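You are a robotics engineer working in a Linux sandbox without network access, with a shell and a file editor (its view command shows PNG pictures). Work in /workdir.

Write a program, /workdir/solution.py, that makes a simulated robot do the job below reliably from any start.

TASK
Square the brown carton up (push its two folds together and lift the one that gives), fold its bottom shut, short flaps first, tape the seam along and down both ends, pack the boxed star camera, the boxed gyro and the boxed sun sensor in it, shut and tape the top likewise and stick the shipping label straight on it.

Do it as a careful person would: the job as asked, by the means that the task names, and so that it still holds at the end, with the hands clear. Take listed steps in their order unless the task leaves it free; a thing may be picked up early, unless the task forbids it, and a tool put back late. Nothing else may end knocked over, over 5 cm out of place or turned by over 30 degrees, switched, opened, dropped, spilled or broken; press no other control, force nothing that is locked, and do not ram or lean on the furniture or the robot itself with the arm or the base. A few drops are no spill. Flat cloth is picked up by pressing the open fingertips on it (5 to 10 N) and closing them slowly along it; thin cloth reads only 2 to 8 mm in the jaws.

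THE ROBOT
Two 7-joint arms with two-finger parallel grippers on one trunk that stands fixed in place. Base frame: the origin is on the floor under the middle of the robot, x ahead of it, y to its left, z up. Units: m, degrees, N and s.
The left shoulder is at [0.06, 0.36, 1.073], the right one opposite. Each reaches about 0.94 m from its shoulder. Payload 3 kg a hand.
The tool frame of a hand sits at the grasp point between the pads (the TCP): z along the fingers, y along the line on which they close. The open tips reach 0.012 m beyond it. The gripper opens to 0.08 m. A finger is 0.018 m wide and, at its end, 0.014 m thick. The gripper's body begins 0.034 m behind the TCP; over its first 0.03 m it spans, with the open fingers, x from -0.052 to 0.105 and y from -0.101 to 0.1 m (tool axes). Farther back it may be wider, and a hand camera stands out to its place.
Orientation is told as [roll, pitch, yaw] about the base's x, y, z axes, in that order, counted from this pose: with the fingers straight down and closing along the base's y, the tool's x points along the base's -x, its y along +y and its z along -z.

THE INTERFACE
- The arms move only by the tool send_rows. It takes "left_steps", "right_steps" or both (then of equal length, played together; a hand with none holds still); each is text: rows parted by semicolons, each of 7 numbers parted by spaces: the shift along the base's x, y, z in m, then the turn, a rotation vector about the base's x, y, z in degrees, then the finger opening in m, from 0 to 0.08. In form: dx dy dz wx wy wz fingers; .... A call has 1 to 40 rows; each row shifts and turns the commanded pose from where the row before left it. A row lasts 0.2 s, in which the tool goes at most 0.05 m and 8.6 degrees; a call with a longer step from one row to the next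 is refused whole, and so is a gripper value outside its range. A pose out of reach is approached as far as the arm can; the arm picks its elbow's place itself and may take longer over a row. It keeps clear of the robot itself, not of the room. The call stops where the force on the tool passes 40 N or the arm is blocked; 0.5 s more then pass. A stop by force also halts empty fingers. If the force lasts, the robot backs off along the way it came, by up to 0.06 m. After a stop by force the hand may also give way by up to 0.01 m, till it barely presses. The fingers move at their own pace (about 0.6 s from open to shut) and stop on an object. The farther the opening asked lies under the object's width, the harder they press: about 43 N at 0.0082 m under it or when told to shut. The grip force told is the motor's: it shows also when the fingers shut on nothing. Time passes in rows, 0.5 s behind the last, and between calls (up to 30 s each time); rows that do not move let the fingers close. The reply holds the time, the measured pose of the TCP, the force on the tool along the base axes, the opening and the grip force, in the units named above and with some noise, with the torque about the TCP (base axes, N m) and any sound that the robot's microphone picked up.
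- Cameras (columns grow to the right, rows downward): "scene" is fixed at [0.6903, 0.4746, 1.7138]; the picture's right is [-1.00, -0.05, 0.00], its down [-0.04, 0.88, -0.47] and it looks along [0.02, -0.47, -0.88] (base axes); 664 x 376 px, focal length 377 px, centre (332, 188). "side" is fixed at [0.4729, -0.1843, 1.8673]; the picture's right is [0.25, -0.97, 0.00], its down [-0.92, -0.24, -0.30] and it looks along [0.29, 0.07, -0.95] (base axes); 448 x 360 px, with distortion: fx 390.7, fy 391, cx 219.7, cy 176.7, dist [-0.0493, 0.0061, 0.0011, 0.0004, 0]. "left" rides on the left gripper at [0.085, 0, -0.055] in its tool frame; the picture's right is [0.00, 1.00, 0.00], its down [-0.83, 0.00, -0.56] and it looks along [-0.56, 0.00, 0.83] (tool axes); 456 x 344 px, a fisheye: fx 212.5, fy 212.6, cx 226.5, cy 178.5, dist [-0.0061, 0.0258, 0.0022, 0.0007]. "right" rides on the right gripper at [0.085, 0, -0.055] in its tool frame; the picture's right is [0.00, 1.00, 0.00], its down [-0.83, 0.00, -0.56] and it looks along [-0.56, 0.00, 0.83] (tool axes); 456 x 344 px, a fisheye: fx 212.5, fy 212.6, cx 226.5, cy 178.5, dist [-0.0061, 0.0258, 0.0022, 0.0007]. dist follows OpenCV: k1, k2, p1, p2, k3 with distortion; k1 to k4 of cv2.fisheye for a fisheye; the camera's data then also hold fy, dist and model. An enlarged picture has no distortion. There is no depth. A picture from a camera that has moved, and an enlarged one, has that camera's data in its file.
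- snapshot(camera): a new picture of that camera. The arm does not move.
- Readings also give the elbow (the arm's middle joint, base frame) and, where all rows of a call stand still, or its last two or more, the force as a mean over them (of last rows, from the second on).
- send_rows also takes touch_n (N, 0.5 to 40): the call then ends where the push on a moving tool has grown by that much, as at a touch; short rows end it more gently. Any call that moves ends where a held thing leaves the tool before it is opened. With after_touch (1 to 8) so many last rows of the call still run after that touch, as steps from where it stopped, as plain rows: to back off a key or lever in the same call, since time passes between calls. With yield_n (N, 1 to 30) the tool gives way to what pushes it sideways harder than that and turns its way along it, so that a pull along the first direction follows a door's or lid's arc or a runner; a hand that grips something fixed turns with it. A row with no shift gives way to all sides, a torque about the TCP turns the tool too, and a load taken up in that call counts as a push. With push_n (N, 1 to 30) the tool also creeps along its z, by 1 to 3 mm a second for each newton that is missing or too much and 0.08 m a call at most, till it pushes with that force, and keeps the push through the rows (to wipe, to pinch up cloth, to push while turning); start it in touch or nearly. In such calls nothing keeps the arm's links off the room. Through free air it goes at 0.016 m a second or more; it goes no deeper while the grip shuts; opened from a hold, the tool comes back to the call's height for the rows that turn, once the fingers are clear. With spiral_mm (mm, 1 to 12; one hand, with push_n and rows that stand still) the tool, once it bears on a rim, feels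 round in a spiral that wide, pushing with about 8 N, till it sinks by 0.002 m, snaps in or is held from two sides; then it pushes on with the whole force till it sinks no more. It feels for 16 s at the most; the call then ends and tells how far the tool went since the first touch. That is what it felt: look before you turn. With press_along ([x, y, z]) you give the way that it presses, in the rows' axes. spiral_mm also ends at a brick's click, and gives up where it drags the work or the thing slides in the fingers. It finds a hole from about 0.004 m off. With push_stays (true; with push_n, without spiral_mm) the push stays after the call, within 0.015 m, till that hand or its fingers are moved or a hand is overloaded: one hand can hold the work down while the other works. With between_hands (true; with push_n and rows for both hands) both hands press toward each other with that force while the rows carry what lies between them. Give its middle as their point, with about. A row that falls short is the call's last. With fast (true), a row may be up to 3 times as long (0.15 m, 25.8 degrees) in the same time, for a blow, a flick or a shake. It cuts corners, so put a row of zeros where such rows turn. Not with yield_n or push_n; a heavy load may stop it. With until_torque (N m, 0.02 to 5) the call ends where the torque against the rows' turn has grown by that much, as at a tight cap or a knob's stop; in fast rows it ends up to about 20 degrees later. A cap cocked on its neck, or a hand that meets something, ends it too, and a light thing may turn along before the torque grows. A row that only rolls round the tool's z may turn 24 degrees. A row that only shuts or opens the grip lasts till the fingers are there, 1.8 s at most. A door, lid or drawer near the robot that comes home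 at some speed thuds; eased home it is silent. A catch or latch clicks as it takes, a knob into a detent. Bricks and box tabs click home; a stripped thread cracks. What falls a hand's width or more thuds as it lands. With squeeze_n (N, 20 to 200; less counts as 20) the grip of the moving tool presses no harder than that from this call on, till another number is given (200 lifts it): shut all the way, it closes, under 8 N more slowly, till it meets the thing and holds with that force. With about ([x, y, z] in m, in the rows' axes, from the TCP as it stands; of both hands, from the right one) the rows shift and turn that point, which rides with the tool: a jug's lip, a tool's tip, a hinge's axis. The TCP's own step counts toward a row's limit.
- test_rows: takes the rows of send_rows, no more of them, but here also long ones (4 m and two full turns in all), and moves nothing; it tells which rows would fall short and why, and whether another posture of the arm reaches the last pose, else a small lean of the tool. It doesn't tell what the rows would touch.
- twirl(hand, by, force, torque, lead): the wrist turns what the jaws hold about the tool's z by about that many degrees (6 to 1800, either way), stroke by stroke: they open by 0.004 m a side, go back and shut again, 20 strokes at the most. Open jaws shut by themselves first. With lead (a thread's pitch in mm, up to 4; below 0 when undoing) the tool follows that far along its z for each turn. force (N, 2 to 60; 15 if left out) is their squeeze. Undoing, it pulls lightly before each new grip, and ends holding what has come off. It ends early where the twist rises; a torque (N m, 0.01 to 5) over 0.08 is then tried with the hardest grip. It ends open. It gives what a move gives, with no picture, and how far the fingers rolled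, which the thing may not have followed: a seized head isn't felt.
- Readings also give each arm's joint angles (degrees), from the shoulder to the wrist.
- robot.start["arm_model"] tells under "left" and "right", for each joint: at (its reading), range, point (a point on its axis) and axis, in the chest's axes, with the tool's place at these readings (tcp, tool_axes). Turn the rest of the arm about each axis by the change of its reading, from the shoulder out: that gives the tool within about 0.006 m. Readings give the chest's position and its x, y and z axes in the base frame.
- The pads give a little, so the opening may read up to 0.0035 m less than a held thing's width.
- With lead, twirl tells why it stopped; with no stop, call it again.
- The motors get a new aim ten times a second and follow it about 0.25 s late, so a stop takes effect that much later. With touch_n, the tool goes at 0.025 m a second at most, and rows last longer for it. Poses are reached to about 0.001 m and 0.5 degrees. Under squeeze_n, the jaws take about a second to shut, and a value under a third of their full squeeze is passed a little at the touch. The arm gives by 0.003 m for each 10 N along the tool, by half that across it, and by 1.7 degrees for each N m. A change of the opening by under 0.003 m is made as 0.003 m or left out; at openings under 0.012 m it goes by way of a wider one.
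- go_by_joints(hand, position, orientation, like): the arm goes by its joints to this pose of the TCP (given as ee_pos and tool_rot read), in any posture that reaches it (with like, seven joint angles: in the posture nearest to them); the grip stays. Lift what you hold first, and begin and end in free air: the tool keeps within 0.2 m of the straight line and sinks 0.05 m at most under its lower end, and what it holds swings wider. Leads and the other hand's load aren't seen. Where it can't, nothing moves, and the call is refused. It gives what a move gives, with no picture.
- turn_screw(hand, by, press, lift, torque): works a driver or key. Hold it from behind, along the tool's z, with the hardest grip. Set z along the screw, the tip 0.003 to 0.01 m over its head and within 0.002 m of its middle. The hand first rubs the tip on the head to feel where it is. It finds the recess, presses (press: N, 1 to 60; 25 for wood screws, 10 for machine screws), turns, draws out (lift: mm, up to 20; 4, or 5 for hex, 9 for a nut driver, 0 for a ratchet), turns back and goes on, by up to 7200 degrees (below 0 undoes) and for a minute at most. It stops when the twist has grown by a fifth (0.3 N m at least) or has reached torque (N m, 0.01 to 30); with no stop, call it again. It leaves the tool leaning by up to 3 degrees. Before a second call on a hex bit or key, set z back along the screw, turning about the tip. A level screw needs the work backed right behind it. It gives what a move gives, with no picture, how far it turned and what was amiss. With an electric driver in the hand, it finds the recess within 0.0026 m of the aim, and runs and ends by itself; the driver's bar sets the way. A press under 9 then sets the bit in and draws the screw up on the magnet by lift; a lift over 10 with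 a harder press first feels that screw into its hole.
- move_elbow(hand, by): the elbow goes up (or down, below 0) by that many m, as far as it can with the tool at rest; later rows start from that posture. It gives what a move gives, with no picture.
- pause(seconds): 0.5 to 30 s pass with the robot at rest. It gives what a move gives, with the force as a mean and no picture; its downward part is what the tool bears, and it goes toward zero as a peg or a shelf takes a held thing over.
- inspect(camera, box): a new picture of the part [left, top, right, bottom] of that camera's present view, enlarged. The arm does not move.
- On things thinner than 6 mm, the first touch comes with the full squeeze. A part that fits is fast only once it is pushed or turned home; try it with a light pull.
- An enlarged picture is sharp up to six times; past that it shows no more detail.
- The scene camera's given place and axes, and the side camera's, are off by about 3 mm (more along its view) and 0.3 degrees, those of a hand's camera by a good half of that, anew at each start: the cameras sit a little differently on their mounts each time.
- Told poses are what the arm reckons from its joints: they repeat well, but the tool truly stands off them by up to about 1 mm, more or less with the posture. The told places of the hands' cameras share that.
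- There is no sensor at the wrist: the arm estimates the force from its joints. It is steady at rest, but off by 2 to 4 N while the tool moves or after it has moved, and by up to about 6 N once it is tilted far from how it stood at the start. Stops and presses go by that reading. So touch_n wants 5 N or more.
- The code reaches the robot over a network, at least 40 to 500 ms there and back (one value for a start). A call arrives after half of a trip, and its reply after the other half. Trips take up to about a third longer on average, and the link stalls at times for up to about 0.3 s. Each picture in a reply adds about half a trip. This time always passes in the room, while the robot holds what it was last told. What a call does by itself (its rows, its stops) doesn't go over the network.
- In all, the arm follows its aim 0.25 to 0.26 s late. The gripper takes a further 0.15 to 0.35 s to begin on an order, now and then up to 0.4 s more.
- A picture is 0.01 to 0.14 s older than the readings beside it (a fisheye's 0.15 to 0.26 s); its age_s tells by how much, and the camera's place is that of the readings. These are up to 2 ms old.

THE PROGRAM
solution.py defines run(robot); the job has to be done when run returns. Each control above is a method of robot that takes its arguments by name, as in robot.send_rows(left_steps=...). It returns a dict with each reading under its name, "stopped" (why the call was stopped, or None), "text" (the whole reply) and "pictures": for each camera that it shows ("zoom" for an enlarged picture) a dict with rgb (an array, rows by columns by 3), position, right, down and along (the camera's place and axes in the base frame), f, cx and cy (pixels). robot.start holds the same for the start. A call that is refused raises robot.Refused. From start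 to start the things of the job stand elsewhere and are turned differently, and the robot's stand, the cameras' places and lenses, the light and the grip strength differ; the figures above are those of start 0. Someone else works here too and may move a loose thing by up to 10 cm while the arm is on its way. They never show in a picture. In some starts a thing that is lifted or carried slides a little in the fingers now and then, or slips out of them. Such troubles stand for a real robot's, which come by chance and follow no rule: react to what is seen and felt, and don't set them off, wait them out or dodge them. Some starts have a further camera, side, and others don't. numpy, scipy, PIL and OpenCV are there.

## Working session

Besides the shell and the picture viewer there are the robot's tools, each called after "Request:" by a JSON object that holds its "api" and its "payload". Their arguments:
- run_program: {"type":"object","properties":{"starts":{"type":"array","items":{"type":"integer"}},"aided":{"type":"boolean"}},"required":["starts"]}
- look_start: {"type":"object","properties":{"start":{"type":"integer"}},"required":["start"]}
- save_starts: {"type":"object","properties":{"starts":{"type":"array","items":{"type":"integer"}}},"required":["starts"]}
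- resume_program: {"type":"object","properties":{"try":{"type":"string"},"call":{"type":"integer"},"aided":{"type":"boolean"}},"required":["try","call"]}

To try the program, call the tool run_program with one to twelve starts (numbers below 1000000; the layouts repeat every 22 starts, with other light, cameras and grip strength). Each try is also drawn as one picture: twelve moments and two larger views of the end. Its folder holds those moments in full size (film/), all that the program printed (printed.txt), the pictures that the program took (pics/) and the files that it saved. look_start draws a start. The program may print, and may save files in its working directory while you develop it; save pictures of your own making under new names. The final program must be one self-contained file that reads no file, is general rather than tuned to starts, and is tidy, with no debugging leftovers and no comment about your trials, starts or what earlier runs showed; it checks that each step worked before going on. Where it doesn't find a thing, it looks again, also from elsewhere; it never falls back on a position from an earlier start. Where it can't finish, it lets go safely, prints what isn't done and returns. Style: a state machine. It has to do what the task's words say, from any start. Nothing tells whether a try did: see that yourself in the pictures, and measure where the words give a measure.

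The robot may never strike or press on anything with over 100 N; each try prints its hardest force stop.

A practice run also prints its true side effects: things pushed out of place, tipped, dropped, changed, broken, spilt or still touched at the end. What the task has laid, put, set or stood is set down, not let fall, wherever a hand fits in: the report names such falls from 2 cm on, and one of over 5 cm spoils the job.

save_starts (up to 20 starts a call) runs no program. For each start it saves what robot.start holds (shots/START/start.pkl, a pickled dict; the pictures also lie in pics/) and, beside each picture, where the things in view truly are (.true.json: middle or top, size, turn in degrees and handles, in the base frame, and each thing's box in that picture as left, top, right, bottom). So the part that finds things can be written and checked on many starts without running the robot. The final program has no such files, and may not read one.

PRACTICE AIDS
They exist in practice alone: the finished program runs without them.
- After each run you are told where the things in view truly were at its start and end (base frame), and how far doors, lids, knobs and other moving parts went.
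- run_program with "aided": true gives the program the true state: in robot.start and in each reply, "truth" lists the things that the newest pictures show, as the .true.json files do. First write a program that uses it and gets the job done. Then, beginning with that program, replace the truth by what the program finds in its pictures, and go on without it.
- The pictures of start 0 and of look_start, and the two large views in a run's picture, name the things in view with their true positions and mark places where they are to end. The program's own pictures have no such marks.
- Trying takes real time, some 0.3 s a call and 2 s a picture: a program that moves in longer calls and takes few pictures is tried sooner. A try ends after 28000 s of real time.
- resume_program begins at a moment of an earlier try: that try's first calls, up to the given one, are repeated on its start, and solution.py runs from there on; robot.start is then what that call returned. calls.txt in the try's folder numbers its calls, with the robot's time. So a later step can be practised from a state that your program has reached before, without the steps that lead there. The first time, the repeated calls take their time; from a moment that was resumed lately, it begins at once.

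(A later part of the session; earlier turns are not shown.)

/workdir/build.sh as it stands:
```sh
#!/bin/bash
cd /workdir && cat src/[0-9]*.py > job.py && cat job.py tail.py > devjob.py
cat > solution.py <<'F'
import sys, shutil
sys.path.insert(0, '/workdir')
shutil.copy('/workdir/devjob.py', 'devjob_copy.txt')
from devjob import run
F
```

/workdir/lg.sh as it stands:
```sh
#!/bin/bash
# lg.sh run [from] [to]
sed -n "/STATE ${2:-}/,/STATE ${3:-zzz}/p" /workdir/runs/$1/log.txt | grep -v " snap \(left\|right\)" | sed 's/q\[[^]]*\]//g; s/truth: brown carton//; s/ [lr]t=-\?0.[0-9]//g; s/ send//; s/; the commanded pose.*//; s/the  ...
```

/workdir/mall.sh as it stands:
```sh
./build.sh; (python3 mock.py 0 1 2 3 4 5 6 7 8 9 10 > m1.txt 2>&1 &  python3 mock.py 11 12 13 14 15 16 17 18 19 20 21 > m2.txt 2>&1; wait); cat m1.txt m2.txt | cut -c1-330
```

```bash
cd /workdir && W=200 ./lg.sh 061_start6 | sed -n 10,24p; sed -n 40,294p src/1_base.py
```

```text
 find sun sensor: [ 0.9431 0.084 75. 0. 0.74 ] fits [(0.82, 0.77)] truth: sun sensor [0.946, 0.085, 0.756] y80.0 t0
 find star camera: [ 0.6791 -0.4007 139.2188 0. 0.74 ] fits [(0.97, 0.89)] truth: star camera [0.68, -0.398, 0.761] y142.0 t0
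STATE set_right call 207 t=394 wall=16
STATE pack call 207 t=394 wall=16
 [208 397s] travel:1399 | R [ 0.5496 -0.4206 1.1004] F[-1 2 1] g0.08 
 [209 400s] look_from:1403 | L [0.8473 0.2091 0.9786] F[-2 0 -1] g0.0798 
 [211 403s] look_from:1403 | L [0.7692 0.1081 0.9785] F[-1 0 -2] g0.0798 
 find_fallen sun sensor: [ 0.9443 0.0834 82.5 0. 0.74 ] fits [(0.93, 0.86, [0.944, 0.083, 82.5, 0.0, 0.74]), (0.87, 0.83, [0.939, 0.085, 81.562, 1.0, 0.74]), (0.68, 0.67, [0.938, 0.089, 79.219, 2.0, 0
pack: the sun sensor is out of reach
STATE recover call 212 t=403 wall=29
 [213 405s] free_hands:2045 | L [0.7692 0.1082 0.9784] F[-1 0 -2] g0.0798 
 [214 406s] free_hands:2045 | R [ 0.5494 -0.4205 1.1005] F[ 2 -2 0] g0.08 
 [215 408s] free_hands:2045 | L [0.7726 0.11 1.0229] F[-1 1 -2] g0.0798 | R [ 0.5496 -0.4202 1.1456] F[ 2 -1 -2] g0.08 
 [216 409s] free_hands:2045 | L [0.7575 0.1164 1.0692] F[ 0 0 -2] g0.0798 | R [ 0.5496 -0.4203 1.1454] F[ 2 -1 -2] g0.08 
 [217 413s] look_from:1403 | L [0.5372 0.2147 1.1387] F[ 0 0 -2] g0.0798 | R [ 0.5364 -0.2133 1.1395] F[ 2 -1 0] g0.08 
    return np.sin(np.radians(angle))


def cos(angle):
    return np.cos(np.radians(angle))


def wrap(angle, period=360):
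    return (angle + period / 2) % period - period / 2


def unit(v):
    return v / np.linalg.norm(v)


def heading(v):
    return np.degrees(np.arctan2(v[1], v[0]))


def rot_x(angle):
    c, s = cos(angle), sin(angle)
    return np.array([[1, 0, 0], [0, c, -s], [0, s, c]])


def rot_y(angle):
    c, s = cos(angle), sin(angle)
    return np.array([[c, 0, s], [0, 1, 0], [-s, 0, c]])


def rot_z(angle):
    c, s = cos(angle), sin(angle)
    return np.array([[c, -s, 0], [s, c, 0], [0, 0, 1]])


def rot_vector(R):
    return Rotation.from_matrix(R).as_rotvec(degrees=True)


def nearest_rotation(M):
    u, _, vt = np.linalg.svd(np.array(M, float))
    return u @ vt


def axes_from(z, y):
    """Tool axes with the fingers along z, closing along y."""
    y = unit(y - z * (y @ z))
    return np.column_stack([np.cross(y, z), y, z])


def leaning(toward, lean=0):
    """Fingers down with the camera's side toward a level direction, then tilted so that this side comes up."""
    return rot_z(heading(toward) + 180) @ rot_y(lean) @ FINGERS_DOWN


def shifted(pose, by, grip=None):
    return Pose(pose.p + by, pose.R, pose.grip if grip is None else grip)


def gripping(pose, grip):
    return Pose(pose.p, pose.R, grip)


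def raised(pose, height):
    return shifted(pose, UP * max(0, height - pose.p[2]))


def slipped(pose, slip):
    """Where the hand would be, had it gone along with a thing that slipped by (x, z, turn) between its pads."""
    return Pose(pose.p + pose.R @ vec(slip[0], 0, slip[1]), pose.R @ rot_y(slip[2]), pose.grip)


def making_up_for(pose, slip):
    R = pose.R @ rot_y(-slip[2])
    return Pose(pose.p - R @ vec(slip[0], 0, slip[1]), R, pose.grip)


def strides(a, b, length, angle):
    """How many strides of at most this length and angle lead from pose a to pose b."""
    turn = np.linalg.norm(rot_vector(b.R @ a.R.T))
    return max(1, int(np.ceil(max(np.linalg.norm(b.p - a.p) / length, turn / angle) - 1e-6)))


def divided(a, b, n):
    """The n poses in equal strides after a up to b."""
    turn = np.radians(rot_vector(b.R @ a.R.T))
    return [Pose(a.p + (b.p - a.p) * i / n, cv2.Rodrigues(turn * i / n)[0] @ a.R, b.grip) for i in range(1, n + 1)]


def densely(poses, length=0.03, angle=10):
    return poses[:1] + [p for a, b in zip(poses, poses[1:]) for p in divided(a, b, strides(a, b, length, angle))]


def block(origin, R, low, high):
    low, high = np.array(low, float), np.array(high, float)
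    return Block(origin + R @ (low + high) / 2, R, np.abs(high - low) / 2)


def corners(b):
    return b.centre + (CORNERS * b.half) @ b.R.T


def clearance(points, blocks):
    """Least distance from the points to the blocks, below zero inside one."""
    least = 1.0
    for b in blocks:
        beyond = np.abs((points - b.centre) @ b.R) - b.half
        least = min(least, (np.linalg.norm(beyond.clip(0), axis=1) + beyond.max(1).clip(None, 0)).min())
    return least


def skin(blocks, spacing=0.018):
    """Points spread over the faces of the blocks."""
    points = []
    for b in blocks:
        grid = np.array(list(itertools.product(*(np.linspace(-1, 1, int(2 * h / spacing) + 2) for h in b.half))))
        points.append(b.centre + (grid[np.abs(grid).max(1) == 1] * b.half) @ b.R.T)
    return np.vstack(points)


# ---------------------------------------------------------------- the robot's shape and kinematics

CAMERA_AT = vec(0.085, 0, -0.055)
CAMERA_AXES = nearest_rotation([[0, -0.827, -0.562], [1, 0, 0], [0, -0.562, 0.827]])


def hand_blocks(pose, camera=True):
    w = pose.grip / 2
    spans = [((-0.024, -0.102, -0.07), (0.024, 0.102, -0.034)), ((-0.032, -0.1, -0.11), (0.032, 0.1, -0.065)),
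             ((-0.052, -0.017, -0.082), (-0.02, 0.017, -0.045)), ((-0.046, -0.046, -0.21), (0.046, 0.046, -0.11))]
    for side in (-1, 1):
        spans += [((-0.01, side * w, -0.012), (0.01, side * (w + 0.015), 0.012)),
                  ((-0.011, side * (w + 0.003), -0.034), (0.011, side * (w + 0.027), -0.01))]
    if camera:
        spans += [((0.075, -0.015, -0.082), (0.11, 0.015, -0.049)), ((0.03, -0.01, -0.105), (0.09, 0.01, -0.07))]
    return [block(pose.p, pose.R, *span) for span in spans]


HAND_SKINS = {}


def hand_points(poses):
    """Points on the hand's surface in all these poses."""
    points = []
    for pose in poses:
        grip = round(pose.grip, 2)
        if grip not in HAND_SKINS:
            HAND_SKINS[grip] = skin(hand_blocks(Pose(np.zeros(3), np.eye(3), grip)))
        points.append(pose.p + HAND_SKINS[grip] @ pose.R.T)
    return np.vstack(points)


def looking(eye, target, grip=OPEN):
    """Pose that puts the hand's camera at eye, aimed at target, with the fingers on the far side."""
    along = unit(target - eye)
    right = unit(np.cross(UP, along))
    R = np.column_stack([right, np.cross(along, right), along]) @ CAMERA_AXES.T
    return Pose(eye - R @ CAMERA_AT, R, grip)


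class Arm:
    """Kinematics of one arm, from the model that the robot tells."""

    EASY = vec(0, 15, 0, 110, 0, 65, -20)
    EASY_SPREAD = vec(60, 60, 60, 80, 80, 70, 200)

    def __init__(self, start, hand):
        model = start["arm_model"][hand]
        chest, axes = np.array(start["chest position"]), np.array(start["chest axes"]).T
        self.at, self.range = np.array(model["at"]), np.array(model["range"])
        self.points = chest + np.array(model["point"]) @ axes.T
        self.axes = np.array([unit(axes @ a) for a in model["axis"]])
        self.skew = np.array([np.cross(np.eye(3), a) for a in self.axes])
        self.tcp = chest + axes @ model["tcp"]
        self.tool = nearest_rotation(axes @ np.array(model["tool_axes"]).T)

    def forward(self, q):
        """Tool position and axes, and each joint's point and axis."""
        t = np.radians(q - self.at)[:, None, None]
        turns = np.eye(3) + np.sin(t) * self.skew + (1 - np.cos(t)) * (self.skew @ self.skew)
        R, shift, points, axes = np.eye(3), np.zeros(3), np.empty((7, 3)), np.empty((7, 3))
        for i in range(7):
            points[i], axes[i] = R @ self.points[i] + shift, R @ self.axes[i]
            R = R @ turns[i]
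            shift = points[i] - R @ self.points[i]
        return R @ self.tcp + shift, R @ self.tool, points, axes

    def inverse(self, pose, q, ease=30):
        """Joint angles for the pose, found from q and eased away from the limits; None if out of reach."""
        q = np.array(q, float)
        middle, half = self.range.mean(1), np.ptp(self.range, axis=1) / 2
        for step in range(ease + 25):
            p, R, points, axes = self.forward(q)
            error = np.r_[pose.p - p, 0.3 * cv2.Rodrigues(pose.R @ R.T)[0].ravel()]
            if step >= ease and np.linalg.norm(error) < 5e-4:
                return q
            J = np.vstack([np.cross(axes, p - points).T, 0.3 * axes.T])
            used = (q - middle) / half
            weighted = np.clip(1 - used ** 12, 0.02, 1)[:, None] * J.T
            inverse = weighted @ np.linalg.inv(J @ weighted + 2e-4 * np.eye(6))
            dq = inverse @ error
            if step < ease:
                pull = -0.3 * used ** 7 - 4 * (q - self.EASY) / self.EASY_SPREAD ** 2
                dq += pull - inverse @ (J @ pull)
            dq *= min(1, 0.4 / (np.abs(dq).max() + 1e-9))
            q = np.clip(q + np.degrees(dq), self.range[:, 0], self.range[:, 1])
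        return None

    def strain(self, q):
        """How awkward a posture is: far from the easy one, stretched, or near a limit."""
        room = np.minimum(q - self.range[:, 0], self.range[:, 1] - q)
        return (((q - self.EASY) / self.EASY_SPREAD) ** 2).sum() + ((25 - room).clip(0) ** 2).sum() / 100

    def posture(self, pose):
        """The least awkward joint angles for the pose, or None."""
        found = [self.inverse(pose, np.r_[self.EASY[:6], roll]) for roll in (-150, -45, 60)]
        return min((q for q in found if q is not None), key=self.strain, default=None)

    def follow(self, q, poses):
        """The joint angles after going straight through the poses from q, or None if they cannot be followed."""
        for pose in densely([Pose(*self.forward(q)[:2], 0), *poses], 0.06, 15)[1:]:
            q = self.inverse(pose, q, ease=3)
            if q is None:
                return None
        return q

    def overreach(self, pose):
        """By how much the pose needs the wrist farther from the shoulder than a slightly bent arm holds it."""
        x, y, z = (pose.p - self.points[1]) @ pose.R
        return np.hypot(np.hypot(x, y) - 0.088, z - 0.207) - 0.705

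    def drawn_in(self, pose, allowed=0.0):
        """The pose, shifted level toward the shoulder as far as it takes to bring it within reach."""
        inward = unit((self.points[1] - pose.p) * (1, 1, 0))
        for _ in range(30):
            if self.overreach(pose) <= max(allowed, 0):
                break
            pose = shifted(pose, inward * 0.008)
        return pose

    def lifted(self, pose, height):
        return self.drawn_in(raised(pose, height), self.overreach(pose))

    def link_clearance(self, q, blocks):
        points = self.forward(q)[2]
        return clearance(np.linspace(points[3], points[4], 12), blocks) - 0.075

    def link_blocks(self, q):
        """Rough blocks round the forearm and the wrist."""
        points = self.forward(q)[2]
        blocks = []
        for a, b in ((points[3], points[4]), (points[4], points[6])):
            R = axes_from(unit(b - a), vec(0.1, 1, 0.01))
            blocks.append(block(a, R, (-0.09, -0.09, -0.06), (0.09, 0.09, np.linalg.norm(b - a) + 0.06)))
        return blocks
```

```bash
cd /workdir && cat > cfg.py <<'E'
RESUME=None
WATCH=('square_up','tip_over','fold_','spread','drag','tape','label','pack','push_gyro','set_down','take','_gun','tumble','draw')
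def hook(job): return False
E
bash mall.sh | grep -v "joints?" | cut -c1-150
```

```text
0 last finish y 0.02 -0.03 0.02 t 704 cpu 8 gyro:l0 (0.62 0.39 0) sun :l0 (0.74 0.50 270) tape:r0 (0.77 -0.36 0) tape:r0 (0.77 -0.36 0) gyro:l28 sun :
1 last finish y 0.02 0.0 0.02 t 666 cpu 6 tape:r0 (0.80 -0.32 0) tape:r0 (0.80 -0.32 0) gyro:l28 sun :l28 star:r12 tape:r0 (0.70 -0.21 4) {'take_label
2 last finish y 0.02 -0.03 0.02 t 673 cpu 7 star:r-10 (0.70 -0.52 45) tape:r0 (0.80 -0.32 0) tape:r0 (0.80 -0.32 0) gyro:l28 sun :l28 star:r12 tape:r0
3 last finish y 0.02 0.0 0.02 t 680 cpu 7 star:r0 (0.66 -0.44 225) tape:r0 (0.80 -0.32 0) tape:r0 (0.80 -0.32 0) gyro:l28 sun :l28 star:r12 tape:r0 (0
4 last finish y 0.02 -0.03 0.02 t 682 cpu 7 gyro:l0R (0.58 0.54 135) tape:r0 (0.71 -0.35 0) tape:r0 (0.71 -0.35 0) gyro:l28 sun :l28 star:r12 tape:r0 
5 last finish y 0.02 -0.03 0.02 t 692 cpu 8 gyro:l0R (0.58 0.36 180) sun :l10 (0.58 0.50 225) tape:r0 (0.80 -0.36 0) tape:r0 (0.80 -0.36 0) gyro:l28 s
6 last finish y 0.02 -0.02 0.02 t 694 cpu 7 sun :l40 (0.62 0.48 45) tape:r0 (0.80 -0.45 5) tape:r0 (0.80 -0.45 5) gyro:l28 sun :l28 star:r12 tape:r0 (
7 last finish y 0.02 -0.03 0.02 t 680 cpu 8 gyro:l-10L (0.70 0.45 225) tape:r0 (0.80 -0.32 0) tape:r0 (0.80 -0.32 0) gyro:l28 sun :l28 star:r12 tape:r
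8 last finish y 0.02 -0.03 0.02 t 677 cpu 7 sun :l0 (0.74 0.55 0) tape:r0 (0.80 -0.32 0) tape:r0 (0.80 -0.32 0) gyro:l28 sun :l28 star:r12 tape:r0 (0.
9 last finish y 0.02 0.01 0.02 t 718 cpu 9 gyro:l0 (0.62 0.38 45) sun :l-20 (0.66 0.52 180) tape:r0 (0.80 -0.49 0) star:r0 (0.58 -0.41 0) tape:r0 (0.8
10 last finish y 0.02 0.01 0.02 t 675 cpu 7 star:r0 (0.70 -0.52 45) tape:r0 (0.80 -0.32 0) tape:r0 (0.80 -0.32 0) gyro:l28 sun :l28 star:r12 tape:r0 (
11 last finish y 0.02 -0.02 0.02 t 707 cpu 8 gyro:l0R (0.62 0.38 315) sun :l40 (0.74 0.59 0) tape:r0 (0.80 -0.32 0) tape:r0 (0.80 -0.32 0) gyro:l28 su
12 last finish y 0.02 -0.03 0.02 t 681 cpu 7 gyro:l0 (0.70 0.38 270) tape:r0 (0.80 -0.32 0) tape:r0 (0.80 -0.32 0) gyro:l28 sun :l28 star:r12 tape:r0 
13 last finish y 0.02 -0.03 0.02 t 692 cpu 8 gyro:l0R (0.70 0.45 315) sun :l0 (0.58 0.38 225) tape:r0 (0.80 -0.32 0) tape:r0 (0.80 -0.32 0) gyro:l28 s
14 last finish y -0.05 -0.03 -0.05 t 695 cpu 8 gyro:l-10 (0.58 0.29 180) sun :r-20 (0.58 -0.45 180) tape:r0 (0.80 -0.38 -10) tape:r0 (0.80 -0.38 -10) 
15 last finish y 0.02 -0.03 0.02 t 680 cpu 8 gyro:l0 (0.62 0.38 135) sun :l20 (0.70 0.52 180) tape:r0 (0.84 -0.34 -12) gyro:l28 sun :l28 star:r12 tape
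16 last finish y 0.02 -0.01 0.02 t 694 cpu 8 gyro:l0 (0.70 0.48 0) star:r0 (0.70 -0.52 225) tape:r0 (0.80 -0.32 0) tape:r0 (0.80 -0.32 0) gyro:l28 sun
17 last finish y 0.02 -0.03 0.02 t 704 cpu 7 gyro:r40L (0.58 -0.45 45) sun :l0 (0.74 0.36 270) tape:r0 (0.87 -0.46 -10) gyro:r28 sun :l28 star:r12 tap
18 last finish y 0.02 -0.03 0.02 t 679 cpu 7 star:r0 (0.70 -0.52 315) tape:r0 (0.80 -0.32 0) tape:r0 (0.80 -0.32 0) gyro:l28 sun :l28 star:r12 tape:r0
19 last finish y 0.02 -0.03 0.02 t 724 cpu 8 gyro:l0 (0.70 0.39 0) sun :l0R (0.58 0.50 90) star:r-30 (0.78 -0.59 0) tape:r0 (0.77 -0.38 -4) tape:r0 (0
20 last finish y 0.02 0.01 0.02 t 711 cpu 7 gyro:l40 (0.58 0.59 135) tape:r0 (0.80 -0.32 0) tape:r0 (0.80 -0.32 0) gyro:l28 sun :l28 star:r12 tape:r0 
21 last finish y 0.02 -0.02 0.02 t 697 cpu 7 sun :l40 (0.78 0.59 135) tape:r0 (0.80 -0.32 0) tape:r0 (0.80 -0.32 0) gyro:l28 sun :l28 star:r12 tape:r0
```

Request:
{"api": "run_program", "payload": {"starts": [15,16,18,28,1,7,9,17], "aided": true}}

```text
start 15: the program ran to its end; ended at 566 s after 312 calls; force stops 0; side effects: none; picture: runs/062_start15/film.png
truly, at the start (base frame, m): brown carton middle [0.73, 0.05, 0.742], turned -108.0 degrees; boxed star camera middle [0.784, -0.506, 0.761], turned 131.0 degrees; brown carton inside top [0.687, 0.063, 0.818], turned -108.0 degrees; boxed gyro middle [0.647, 0.274, 0.76], turned 144.0 degrees; boxed sun sensor middle [0.849, 0.261, 0.756], turned -127.0 degrees; shipping label middle [0.839, 0.415, 0.815], turned -76.0 degrees; brown carton right bottom flap middle [0.593, -0.101, 0.744], turned to -0.0 degrees (shut 90.0, open 0.0); brown carton back bottom flap middle [0.6, -0.066, 0.751], turned to 0.0 degrees (shut 90.0, open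 0.0); brown carton back wall middle [0.685, -0.093, 0.751], turned to 178.0 degrees (shut 90.0, open 0.0); brown carton back top flap middle [0.77, -0.12, 0.751], turned to 0.0 degrees (shut 90.0, open 0.0); brown carton front bottom flap middle [0.645, 0.077, 0.742], turned to 0.0 degrees (shut 90.0, open 0.0); brown carton left bottom flap middle [0.66, 0.109, 0.748], turned to 0.0 degrees (shut 90.0, open 0.0); brown carton left wall middle [0.741, 0.083, 0.748], turned to 2.0 degrees (shut 90.0, open 0.0)
truly, at the end (base frame, m): brown carton middle [0.626, -0.096, 0.866], turned -17.0 degrees; boxed star camera middle [0.784, -0.506, 0.761], turned 131.0 degrees; brown carton inside top [0.649, -0.023, 0.911], turned -17.0 degrees; boxed gyro middle [0.578, 0.362, 0.76], turned 135.0 degrees; boxed sun sensor middle [0.662, 0.467, 0.756], turned -135.0 degrees; shipping label middle [0.839, 0.415, 0.815], turned -76.0 degrees; brown carton front bottom flap middle [0.638, -0.06, 0.917], turned to 90.3 degrees (shut 90.0, open 0.0)
truly, parts that move: brown carton right bottom flap turns from 90 (shut) to 0 (open) degrees: -0 at the start, -0 to 153.3 on the way, 90 at the end; brown carton back bottom flap turns from 90 (shut) to 0 (open) degrees: 0 at the start, 0 to 90.3 on the way, 90.3 at the end; brown carton back wall turns from 90 (shut) to 0 (open) degrees: 178 at the start, 46.9 to 178 on the way, 92.5 at the end; brown carton back top flap turns from 90 (shut) to 0 (open) degrees: 0 at the start, 0 to 1.9 on the way, 1.2 at the end; brown carton front bottom flap turns from 90 (shut) to 0 (open) degrees: 0 at the start, -1.4 to 90.4 on the way, 90.3 at the end; brown carton left bottom flap turns from 90 (shut) to 0 (open) degrees: 0 at the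 start, 0 to 158.6 on the way, 92.5 at the end; brown carton left wall turns from 90 (shut) to 0 (open) degrees: 2 at the start, 2 to 133.1 on the way, 87.5 at the end; brown carton left top flap turns from 90 (shut) to 0 (open) degrees: 0 at the start, 0 to 0 on the way, 0 at the end
last state tape t=566
tape: the fingers missed the tape gun
tape: the fingers missed the tape gun
tape: the fingers missed the tape gun
tape: the fingers missed the tape gun
tape: the fingers missed the tape gun
tape: the fingers missed the tape gun
Not done: bottom, gyro, sun sensor, star camera, top, label

start 16: the program ran to its end; ended at 733 s after 382 calls; force stops 0; side effects: none; picture: runs/062_start16/film.png
truly, at the start (base frame, m): brown carton middle [0.724, 0.106, 0.742], turned -98.0 degrees; boxed star camera middle [0.805, -0.44, 0.761], turned -133.0 degrees; brown carton inside top [0.68, 0.112, 0.818], turned -98.0 degrees; boxed gyro middle [0.72, 0.297, 0.76], turned 59.0 degrees; boxed sun sensor middle [0.602, 0.352, 0.756], turned -92.0 degrees; shipping label middle [0.846, 0.437, 0.815], turned -87.0 degrees; red tape gun middle [0.754, -0.241, 0.769], turned 10.0 degrees; brown carton back wall middle [0.703, -0.043, 0.751], turned to 178.0 degrees (shut 90.0, open 0.0); brown carton back bottom flap middle [0.615, -0.03, 0.751], turned to 0.0 degrees (shut 90.0, open 0.0); brown carton back top flap middle [0.791, -0.055, 0.751], turned to 0.0 degrees (shut 90.0, open 0.0); brown carton left bottom flap middle [0.645, 0.152, 0.748], turned to 0.0 degrees (shut 90.0, open 0.0); brown carton front bottom flap middle [0.636, 0.118, 0.742], turned to 0.0 degrees (shut 90.0, open 0.0); brown carton left wall middle [0.729, 0.14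, 0.748], turned to 2.0 degrees (shut 90.0, open 0.0); brown carton front top flap middle [0.812, 0.093, 0.742], turned to 0.0 degrees (shut 90.0, open 0.0); brown carton left top flap middle [0.813, 0.129, 0.748], turned to 0.0 degrees (shut 90.0, open 0.0)
truly, at the end (base frame, m): brown carton middle [0.626, -0.093, 0.792], turned 161.0 degrees; boxed star camera middle [0.655, 0.001, 0.804], turned -108.0 degrees; brown carton inside top [0.651, -0.02, 0.748], turned 161.0 degrees; boxed gyro middle [0.659, 0.016, 0.763], turned -109.0 degrees; boxed sun sensor middle [0.638, -0.048, 0.761], turned -18.0 degrees; shipping label middle [0.63, -0.044, 0.845], turned -110.0 degrees; red tape gun middle [0.755, -0.24, 0.769], turned 10.0 degrees
truly, parts that move: brown carton back wall turns from 90 (shut) to 0 (open) degrees: 178 at the start, 46.9 to 178 on the way, 92.6 at the end; brown carton back bottom flap turns from 90 (shut) to 0 (open) degrees: 0 at the start, 0 to 90.3 on the way, 90 at the end; brown carton back top flap turns from 90 (shut) to 0 (open) degrees: 0 at the start, -62.2 to 90.4 on the way, 90.2 at the end; brown carton left bottom flap turns from 90 (shut) to 0 (open) degrees: 0 at the start, 0 to 153.4 on the way, 89.7 at the end; brown carton front bottom flap turns from 90 (shut) to 0 (open) degrees: 0 at the start, -1.3 to 90.3 on the way, 90 at the end; brown carton left wall turns from 90 (shut) to 0 (open) degrees: 2 at the start, 2 to 133.1 on the way, 87.4 at the end; brown carton front top flap turns from 90 (shut) to 0 (open) degrees: 0 at the start, -62.9 to 90.4 on the way, 90.3 at the end; brown carton left top flap turns from 90 (shut) to 0 (open) degrees: 0 at the start, 0 to 157.4 on the way, 92 at the end
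last state finish t=732
make_room: the fingers missed the gyro
LABEL [ 0.6481 -0.019  71.3125  5.4375 90.     90.     90.8125 89.875  -0.0306  0.0089 -0.6562] truth: brown carton inside [0.651, -0.02, 0.748] y161.0 tNone shipping label [0.63, -0.044, 0.845] y-110.0 t0

start 18: the program ran to its end; ended at 811 s after 366 calls; force stops 0; side effects: none; picture: runs/062_start18/film.png
truly, at the start (base frame, m): brown carton middle [0.701, 0.12, 0.742], turned -77.0 degrees; boxed star camera middle [0.795, -0.445, 0.761], turned -33.0 degrees; brown carton inside top [0.657, 0.11, 0.818], turned -77.0 degrees; boxed gyro middle [0.668, 0.391, 0.76], turned -5.0 degrees; boxed sun sensor middle [0.806, 0.333, 0.756], turned 155.0 degrees; shipping label middle [0.915, 0.408, 0.815], turned -100.0 degrees; brown carton back bottom flap middle [0.647, -0.046, 0.751], turned to 0.0 degrees (shut 90.0, open 0.0); brown carton back wall middle [0.734, -0.027, 0.751], turned to 178.0 degrees (shut 90.0, open 0.0); red tape gun middle [0.737, -0.272, 0.769], turned 4.0 degrees; brown carton back top flap middle [0.82, -0.007, 0.751], turned to 0.0 degrees (shut 90.0, open 0.0); brown carton front bottom flap middle [0.614, 0.1, 0.742], turned to 0.0 degrees (shut 90.0, open 0.0); brown carton left bottom flap middle [0.61, 0.135, 0.748], turned to 0.0 degrees (shut 90.0, open 0.0); brown carton left wall middle [0.693, 0.154, 0.748], turned to 2.0 degrees (shut 90.0, open 0.0); brown carton front top flap middle [0.787, 0.139, 0.742], turned to 0.0 degrees (shut 90.0, open 0.0); brown carton left top flap middle [0.776, 0.173, 0.748], turned to 0.0 degrees (shut 90.0, open 0.0)
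truly, at the end (base frame, m): brown carton middle [0.626, -0.104, 0.792], turned 162.0 degrees; boxed star camera middle [0.654, -0.009, 0.804], turned 72.0 degrees; brown carton inside top [0.65, -0.031, 0.748], turned 162.0 degrees; boxed gyro middle [0.656, 0.006, 0.763], turned 72.0 degrees; boxed sun sensor middle [0.636, -0.061, 0.761], turned -19.0 degrees; shipping label middle [0.629, -0.053, 0.845], turned -109.0 degrees; red tape gun middle [0.738, -0.272, 0.769], turned 5.0 degrees; brown carton front top flap middle [0.638, -0.067, 0.843], turned to 90.4 degrees (shut 90.0, open 0.0)
truly, parts that move: brown carton back bottom flap turns from 90 (shut) to 0 (open) degrees: 0 at the start, 0 to 90.4 on the way, 90 at the end; brown carton back wall turns from 90 (shut) to 0 (open) degrees: 178 at the start, 46.4 to 178 on the way, 92.6 at the end; brown carton back top flap turns from 90 (shut) to 0 (open) degrees: 0 at the start, -63.4 to 90.3 on the way, 90.2 at the end; brown carton front bottom flap turns from 90 (shut) to 0 (open) degrees: 0 at the start, -1.8 to 90.3 on the way, 90 at the end; brown carton left bottom flap turns from 90 (shut) to 0 (open) degrees: 0 at the start, 0 to 152.8 on the way, 89.7 at the end; brown carton left wall turns from 90 (shut) to 0 (open) degrees: 2 at the start, 2 to 133.6 on the way, 87.4 at the end; brown carton front top flap turns from 90 (shut) to 0 (open) degrees: 0 at the start, -63.2 to 90.4 on the way, 90.4 at the end; brown carton left top flap turns from 90 (shut) to 0 (open) degrees: 0 at the start, 0 to 159.6 on the way, 93.6 at the end
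last state finish t=811
pack: the fingers missed the gyro
LABEL [ 0.6494 -0.0281 71.      4.9062 90.     90.     90.     90.     -0.0294  0.0092 -0.375 ] truth: brown carton inside [0.65, -0.031, 0.748] y162.0 tNone shipping label [0.629, -0.053, 0.845] y-109.0 t0

start 28: the program ran to its end; ended at 922 s after 485 calls; force stops 0; side effects: none; picture: runs/062_start28/film.png
truly, at the start (base frame, m): brown carton middle [0.737, 0.115, 0.742], turned -90.0 degrees; boxed star camera middle [0.68, -0.398, 0.761], turned 142.0 degrees; brown carton inside top [0.692, 0.115, 0.818], turned -90.0 degrees; boxed gyro middle [0.656, 0.356, 0.76], turned -163.0 degrees; boxed sun sensor middle [0.916, 0.161, 0.756], turned 80.0 degrees; shipping label middle [0.792, 0.43, 0.815], turned -90.0 degrees; brown carton left bottom flap middle [0.652, 0.15, 0.748], turned to 0.0 degrees (shut 90.0, open 0.0); brown carton back bottom flap middle [0.648, -0.035, 0.751], turned to 0.0 degrees (shut 90.0, open 0.0); brown carton front bottom flap middle [0.648, 0.115, 0.742], turned to 0.0 degrees (shut 90.0, open 0.0); brown carton left wall middle [0.737, 0.15, 0.748], turned to 2.0 degrees (shut 90.0, open 0.0); brown carton back wall middle [0.737, -0.035, 0.751], turned to 178.0 degrees (shut 90.0, open 0.0); label feeder middle [0.818, 0.43, 0.777], turned -90.0 degrees; red tape gun middle [0.751, -0.248, 0.769], turned 5.0 degrees; brown carton left top flap middle [0.822, 0.15, 0.748], turned to 0.0 degrees (shut 90.0, open 0.0); brown carton back top flap middle [0.826, -0.035, 0.751], turned to 0.0 degrees (shut 90.0, open 0.0); brown carton front top flap middle [0.826, 0.115, 0.742], turned to 0.0 degrees (shut 90.0, open 0.0)
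truly, at the end (base frame, m): brown carton middle [0.622, -0.091, 0.792], turned 160.0 degrees; boxed star camera middle [0.653, 0.002, 0.804], turned -110.0 degrees; brown carton inside top [0.649, -0.019, 0.748], turned 160.0 degrees; boxed gyro middle [0.659, 0.017, 0.763], turned -111.0 degrees; boxed sun sensor middle [0.633, -0.048, 0.761], turned 160.0 degrees; shipping label middle [0.792, 0.43, 0.815], turned -90.0 degrees; brown carton front top flap middle [0.633, -0.062, 0.866], turned to 53.2 degrees (shut 90.0, open 0.0)
truly, parts that move: brown carton left bottom flap turns from 90 (shut) to 0 (open) degrees: 0 at the start, 0 to 158 on the way, 89.7 at the end; brown carton back bottom flap turns from 90 (shut) to 0 (open) degrees: 0 at the start, 0 to 90.3 on the way, 90 at the end; brown carton front bottom flap turns from 90 (shut) to 0 (open) degrees: 0 at the start, -2.1 to 90.3 on the way, 90 at the end; brown carton left wall turns from 90 (shut) to 0 (open) degrees: 2 at the start, 2 to 133.9 on the way, 87.5 at the end; brown carton back wall turns from 90 (shut) to 0 (open) degrees: 178 at the start, 46.1 to 178 on the way, 92.5 at the end; brown carton left top flap turns from 90 (shut) to 0 (open) degrees: 0 at the start, 0 to 155 on the way, 90.4 at the end; brown carton back top flap turns from 90 (shut) to 0 (open) degrees: 0 at the start, -63.7 to 90.4 on the way, 53.3 at the end; brown carton front top flap turns from 90 (shut) to 0 (open) degrees: 0 at the start, -62 to 90.3 on the way, 53.2 at the end
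last state recover t=922
pack: the fingers missed the gyro
tape: stopped in row 14 (right hand): the held thing left the tool; the commanded pose is now the measured one
set_right: stopped in row 15 (right hand): the held thing left the tool; the commanded pose is now the measured one
tape: the tape gun has slid in the fingers
tape: the tape gun has slid in the fingers
recover: stopped in row 11 (right hand): the held thing left the tool; the commanded pose is now the measured one
set_right: the tape gun is out of reach

start 1: the program ran to its end; ended at 656 s after 336 calls; force stops 0; side effects: none; picture: runs/062_start1/film.png
truly, at the start (base frame, m): brown carton middle [0.725, 0.125, 0.742], turned -103.0 degrees; boxed star camera middle [0.732, -0.48, 0.761], turned -41.0 degrees; brown carton inside top [0.681, 0.136, 0.818], turned -103.0 degrees; boxed gyro middle [0.604, 0.357, 0.76], turned 165.0 degrees; boxed sun sensor middle [0.915, 0.281, 0.756], turned 58.0 degrees; shipping label middle [0.782, 0.42, 0.815], turned -92.0 degrees; red tape gun middle [0.697, -0.212, 0.769], turned 4.0 degrees; brown carton back wall middle [0.69, -0.021, 0.751], turned to 178.0 degrees (shut 90.0, open 0.0); brown carton back bottom flap middle [0.603, 0.0, 0.751], turned to 0.0 degrees (shut 90.0, open 0.0); brown carton back top flap middle [0.776, -0.041, 0.751], turned to 0.0 degrees (shut 90.0, open 0.0); brown carton left bottom flap middle [0.65, 0.179, 0.748], turned to 0.0 degrees (shut 90.0, open 0.0); brown carton front bottom flap middle [0.638, 0.146, 0.742], turned to 0.0 degrees (shut 90.0, open 0.0); brown carton front top flap middle [0.811, 0.105, 0.742], turned to 0.0 degrees (shut 90.0, open 0.0); brown carton left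 wall middle [0.733, 0.159, 0.748], turned to 2.0 degrees (shut 90.0, open 0.0); brown carton left top flap middle [0.815, 0.14, 0.748], turned to 0.0 degrees (shut 90.0, open 0.0); leaflet middle [1.026, -0.022, 0.873], turned -82.0 degrees
truly, at the end (base frame, m): brown carton middle [0.628, -0.074, 0.792], turned 161.0 degrees; boxed star camera middle [0.655, 0.02, 0.804], turned 71.0 degrees; brown carton inside top [0.653, -0.001, 0.748], turned 161.0 degrees; boxed gyro middle [0.663, 0.035, 0.763], turned -109.0 degrees; boxed sun sensor middle [0.639, -0.029, 0.761], turned -19.0 degrees; shipping label middle [0.633, -0.024, 0.845], turned -109.0 degrees; label feeder middle [0.808, 0.42, 0.777], turned -92.0 degrees; red tape gun middle [0.699, -0.211, 0.769], turned 5.0 degrees
truly, parts that move: brown carton back wall turns from 90 (shut) to 0 (open) degrees: 178 at the start, 46.5 to 178 on the way, 92.6 at the end; brown carton back bottom flap turns from 90 (shut) to 0 (open) degrees: 0 at the start, 0 to 90.4 on the way, 90 at the end; brown carton back top flap turns from 90 (shut) to 0 (open) degrees: 0 at the start, -62.9 to 90.3 on the way, 90.2 at the end; brown carton left bottom flap turns from 90 (shut) to 0 (open) degrees: 0 at the start, 0 to 154.6 on the way, 89.7 at the end; brown carton front bottom flap turns from 90 (shut) to 0 (open) degrees: 0 at the start, -1 to 90.3 on the way, 90 at the end; brown carton front top flap turns from 90 (shut) to 0 (open) degrees: 0 at the start, -61.7 to 90.4 on the way, 90.3 at the end; brown carton left wall turns from 90 (shut) to 0 (open) degrees: 2 at the start, 2 to 133.5 on the way, 87.4 at the end; brown carton left top flap turns from 90 (shut) to 0 (open) degrees: 0 at the start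, 0 to 157.7 on the way, 92 at the end
last state finish t=656
LABEL [ 0.6512  0.0018 71.125   4.5625 90.     90.     90.     89.625  -0.0302  0.0075 -1.875 ] truth: brown carton inside [0.653, -0.001, 0.748] y161.0 tNone shipping label [0.633, -0.024, 0.845] y-109.0 t0

start 7: the program ran to its end; ended at 1494 s after 717 calls; force stops 0; side effects: none; picture: runs/062_start7/film.png
truly, at the start (base frame, m): boxed star camera middle [0.712, -0.475, 0.761], turned -122.0 degrees; brown carton inside top [0.67, 0.09, 0.818], turned -110.0 degrees; boxed gyro middle [0.719, 0.429, 0.76], turned -85.0 degrees; boxed sun sensor middle [0.717, 0.262, 0.756], turned 105.0 degrees; shipping label middle [0.846, 0.463, 0.815], turned -110.0 degrees; brown carton right bottom flap middle [0.569, -0.07, 0.744], turned to -0.0 degrees (shut 90.0, open 0.0); brown carton back bottom flap middle [0.577, -0.036, 0.751], turned to 0.0 degrees (shut 90.0, open 0.0); brown carton back wall middle [0.661, -0.066, 0.751], turned to 178.0 degrees (shut 90.0, open 0.0); brown carton back top flap middle [0.744, -0.096, 0.751], turned to 0.0 degrees (shut 90.0, open 0.0); brown carton front bottom flap middle [0.629, 0.105, 0.742], turned to 0.0 degrees (shut 90.0, open 0.0); red tape gun middle [0.8, -0.242, 0.769], turned 27.0 degrees; brown carton left bottom flap middle [0.644, 0.137, 0.748], turned to 0.0 degrees (shut 90.0, open 0.0); brown carton left wall middle [0.724, 0.108, 0.748], turned to 2.0 degrees (shut 90.0, open 0.0); brown carton front top flap middle [0.796, 0.045, 0.742], turned to 0.0 degrees (shut 90.0, open 0.0); brown carton left top flap middle [0.804, 0.079, 0.748], turned to 0.0 degrees (shut 90.0, open 0.0)
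truly, at the end (base frame, m): brown carton middle [0.641, -0.103, 0.792], turned 162.0 degrees; boxed star camera middle [0.665, -0.011, 0.804], turned -107.0 degrees; brown carton inside top [0.665, -0.03, 0.748], turned 162.0 degrees; boxed gyro middle [0.671, 0.008, 0.763], turned 73.0 degrees; boxed sun sensor middle [0.654, -0.057, 0.761], turned 164.0 degrees; shipping label middle [0.846, 0.463, 0.815], turned -110.0 degrees
truly, parts that move: brown carton right bottom flap turns from 90 (shut) to 0 (open) degrees: -0 at the start, -0 to 154.7 on the way, 89.8 at the end; brown carton back bottom flap turns from 90 (shut) to 0 (open) degrees: 0 at the start, 0 to 90.3 on the way, 90 at the end; brown carton back wall turns from 90 (shut) to 0 (open) degrees: 178 at the start, 46.5 to 178 on the way, 92.5 at the end; brown carton back top flap turns from 90 (shut) to 0 (open) degrees: 0 at the start, -63.2 to 90.4 on the way, 90.3 at the end; brown carton front bottom flap turns from 90 (shut) to 0 (open) degrees: 0 at the start, -1.8 to 90.4 on the way, 90 at the end; brown carton left bottom flap turns from 90 (shut) to 0 (open) degrees: 0 at the start, 0 to 158.6 on the way, 89.7 at the end; brown carton left wall turns from 90 (shut) to 0 (open) degrees: 2 at the start, 2 to 133.5 on the way, 87.5 at the end; brown carton front top flap turns from 90 (shut) to 0 (open) degrees: 0 at the start, -62.2 to 90.3 on the way, 90.2 at the end
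last state tape t=1494
tip_over: a pose is out of reach
Not done: top, label

start 9: the program ran to its end; ended at 826 s after 375 calls; force stops 0; side effects: none; picture: runs/062_start9/film.png
truly, at the start (base frame, m): brown carton middle [0.721, 0.109, 0.742], turned -91.0 degrees; boxed star camera middle [0.763, -0.388, 0.761], turned 18.0 degrees; brown carton inside top [0.676, 0.11, 0.818], turned -91.0 degrees; boxed gyro middle [0.68, 0.309, 0.76], turned 67.0 degrees; boxed sun sensor middle [0.891, 0.26, 0.756], turned -160.0 degrees; shipping label middle [0.816, 0.442, 0.815], turned -85.0 degrees; brown carton back bottom flap middle [0.628, -0.038, 0.751], turned to 0.0 degrees (shut 90.0, open 0.0); red tape gun middle [0.701, -0.213, 0.769], turned 0.0 degrees; brown carton back wall middle [0.717, -0.04, 0.751], turned to 178.0 degrees (shut 90.0, open 0.0); brown carton left bottom flap middle [0.637, 0.147, 0.748], turned to 0.0 degrees (shut 90.0, open 0.0); brown carton left wall middle [0.722, 0.144, 0.748], turned to 2.0 degrees (shut 90.0, open 0.0); brown carton front bottom flap middle [0.632, 0.112, 0.742], turned to 0.0 degrees (shut 90.0, open 0.0); brown carton back top flap middle [0.806, -0.043, 0.751], turned to 0.0 degrees (shut 90.0, open 0.0); label feeder middle [0.842, 0.444, 0.777], turned -85.0 degrees; brown carton left top flap middle [0.807, 0.142, 0.748], turned to 0.0 degrees (shut 90.0, open 0.0); brown carton front top flap middle [0.81, 0.107, 0.742], turned to 0.0 degrees (shut 90.0, open 0.0)
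truly, at the end (base frame, m): brown carton middle [0.627, -0.064, 0.792], turned 161.0 degrees; boxed star camera middle [0.656, 0.028, 0.804], turned 71.0 degrees; brown carton inside top [0.652, 0.009, 0.748], turned 161.0 degrees; boxed gyro middle [0.66, 0.046, 0.763], turned 71.0 degrees; boxed sun sensor middle [0.638, -0.019, 0.761], turned 161.0 degrees; shipping label middle [0.631, -0.015, 0.845], turned -109.0 degrees; red tape gun middle [0.702, -0.212, 0.769], turned 0.0 degrees; label feeder middle [0.841, 0.444, 0.777], turned -85.0 degrees
truly, parts that move: brown carton back bottom flap turns from 90 (shut) to 0 (open) degrees: 0 at the start, 0 to 90.4 on the way, 90 at the end; brown carton back wall turns from 90 (shut) to 0 (open) degrees: 178 at the start, 46.7 to 178 on the way, 92.5 at the end; brown carton left bottom flap turns from 90 (shut) to 0 (open) degrees: 0 at the start, 0 to 153.6 on the way, 89.7 at the end; brown carton left wall turns from 90 (shut) to 0 (open) degrees: 2 at the start, 2 to 133.3 on the way, 87.5 at the end; brown carton front bottom flap turns from 90 (shut) to 0 (open) degrees: 0 at the start, -2.3 to 90.3 on the way, 90 at the end; brown carton back top flap turns from 90 (shut) to 0 (open) degrees: 0 at the start, -62.6 to 90.4 on the way, 90.2 at the end; brown carton left top flap turns from 90 (shut) to 0 (open) degrees: 0 at the start, 0 to 154.8 on the way, 90.6 at the end; brown carton front top flap turns from 90 (shut) to 0 (open) degrees: 0 at the start, -62.7 to 90.3 on the way, 90.3 at the end
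last state finish t=826
LABEL [ 0.6501  0.0103 70.5     4.4375 90.     90.     89.8125 88.6875 -0.03    0.0097  0.1875] truth: brown carton inside [0.652, 0.009, 0.748] y161.0 tNone shipping label [0.631, -0.015, 0.845] y-109.0 t0

start 17: the program ran to its end; ended at 1032 s after 500 calls; force stops 0; side effects: none; picture: runs/062_start17/film.png
truly, at the start (base frame, m): brown carton middle [0.688, -0.114, 0.742], turned -107.0 degrees; boxed star camera middle [0.639, -0.566, 0.761], turned 137.0 degrees; brown carton inside top [0.645, -0.1, 0.818], turned -107.0 degrees; boxed gyro middle [0.923, -0.138, 0.76], turned 120.0 degrees; boxed sun sensor middle [0.75, 0.145, 0.756], turned -110.0 degrees; shipping label middle [0.907, 0.2, 0.815], turned -102.0 degrees; brown carton back bottom flap middle [0.559, -0.231, 0.751], turned to 0.0 degrees (shut 90.0, open 0.0); brown carton right bottom flap middle [0.552, -0.265, 0.744], turned to -0.0 degrees (shut 90.0, open 0.0); brown carton left bottom flap middle [0.617, -0.055, 0.748], turned to 0.0 degrees (shut 90.0, open 0.0); brown carton front bottom flap middle [0.603, -0.087, 0.742], turned to 0.0 degrees (shut 90.0, open 0.0); brown carton right wall middle [0.633, -0.291, 0.744], turned to 2.0 degrees (shut 90.0, open 0.0); brown carton back wall middle [0.643, -0.257, 0.751], turned to 178.0 degrees (shut 90.0, open 0.0); brown carton left wall middle [0.698, -0.08, 0.748], turned to 2.0 degrees (shut 90.0, open 0.0); brown carton left top flap middle [0.779, -0.105, 0.748], turned to 0.0 degrees (shut 90.0, open 0.0); brown carton back top flap middle [0.728, -0.283, 0.751], turned to 0.0 degrees (shut 90.0, open 0.0); brown carton front top flap middle [0.773, -0.14, 0.742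], turned to 0.0 degrees (shut 90.0, open 0.0)
truly, at the end (base frame, m): brown carton middle [0.659, -0.095, 0.866], turned -13.0 degrees; boxed star camera middle [0.639, -0.566, 0.761], turned 137.0 degrees; brown carton inside top [0.676, -0.02, 0.911], turned -13.0 degrees; boxed gyro middle [0.619, -0.452, 0.76], turned 45.0 degrees; boxed sun sensor middle [0.741, 0.358, 0.756], turned -91.0 degrees; shipping label middle [0.907, 0.2, 0.815], turned -102.0 degrees; brown carton front bottom flap middle [0.667, -0.057, 0.917], turned to 90.3 degrees (shut 90.0, open 0.0)
truly, parts that move: brown carton back bottom flap turns from 90 (shut) to 0 (open) degrees: 0 at the start, 0 to 90.4 on the way, 90.3 at the end; brown carton right bottom flap turns from 90 (shut) to 0 (open) degrees: -0 at the start, -0 to 159.8 on the way, 93.3 at the end; brown carton left bottom flap turns from 90 (shut) to 0 (open) degrees: 0 at the start, 0 to 155.3 on the way, 90.7 at the end; brown carton front bottom flap turns from 90 (shut) to 0 (open) degrees: 0 at the start, -1.8 to 90.3 on the way, 90.3 at the end; brown carton right wall turns from 90 (shut) to 0 (open) degrees: 2 at the start, 2 to 133.6 on the way, 87.5 at the end; brown carton back wall turns from 90 (shut) to 0 (open) degrees: 178 at the start, 46.4 to 178 on the way, 92.5 at the end; brown carton left wall turns from 90 (shut) to 0 (open) degrees: 2 at the start, 2 to 133.6 on the way, 87.5 at the end; brown carton left top flap turns from 90 (shut) to 0 (open) degrees: 0 at the start, 0 to 0 on the way, 0 at the end
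last state tape t=1032
Not done: bottom, gyro, sun sensor, star camera, top, label
```

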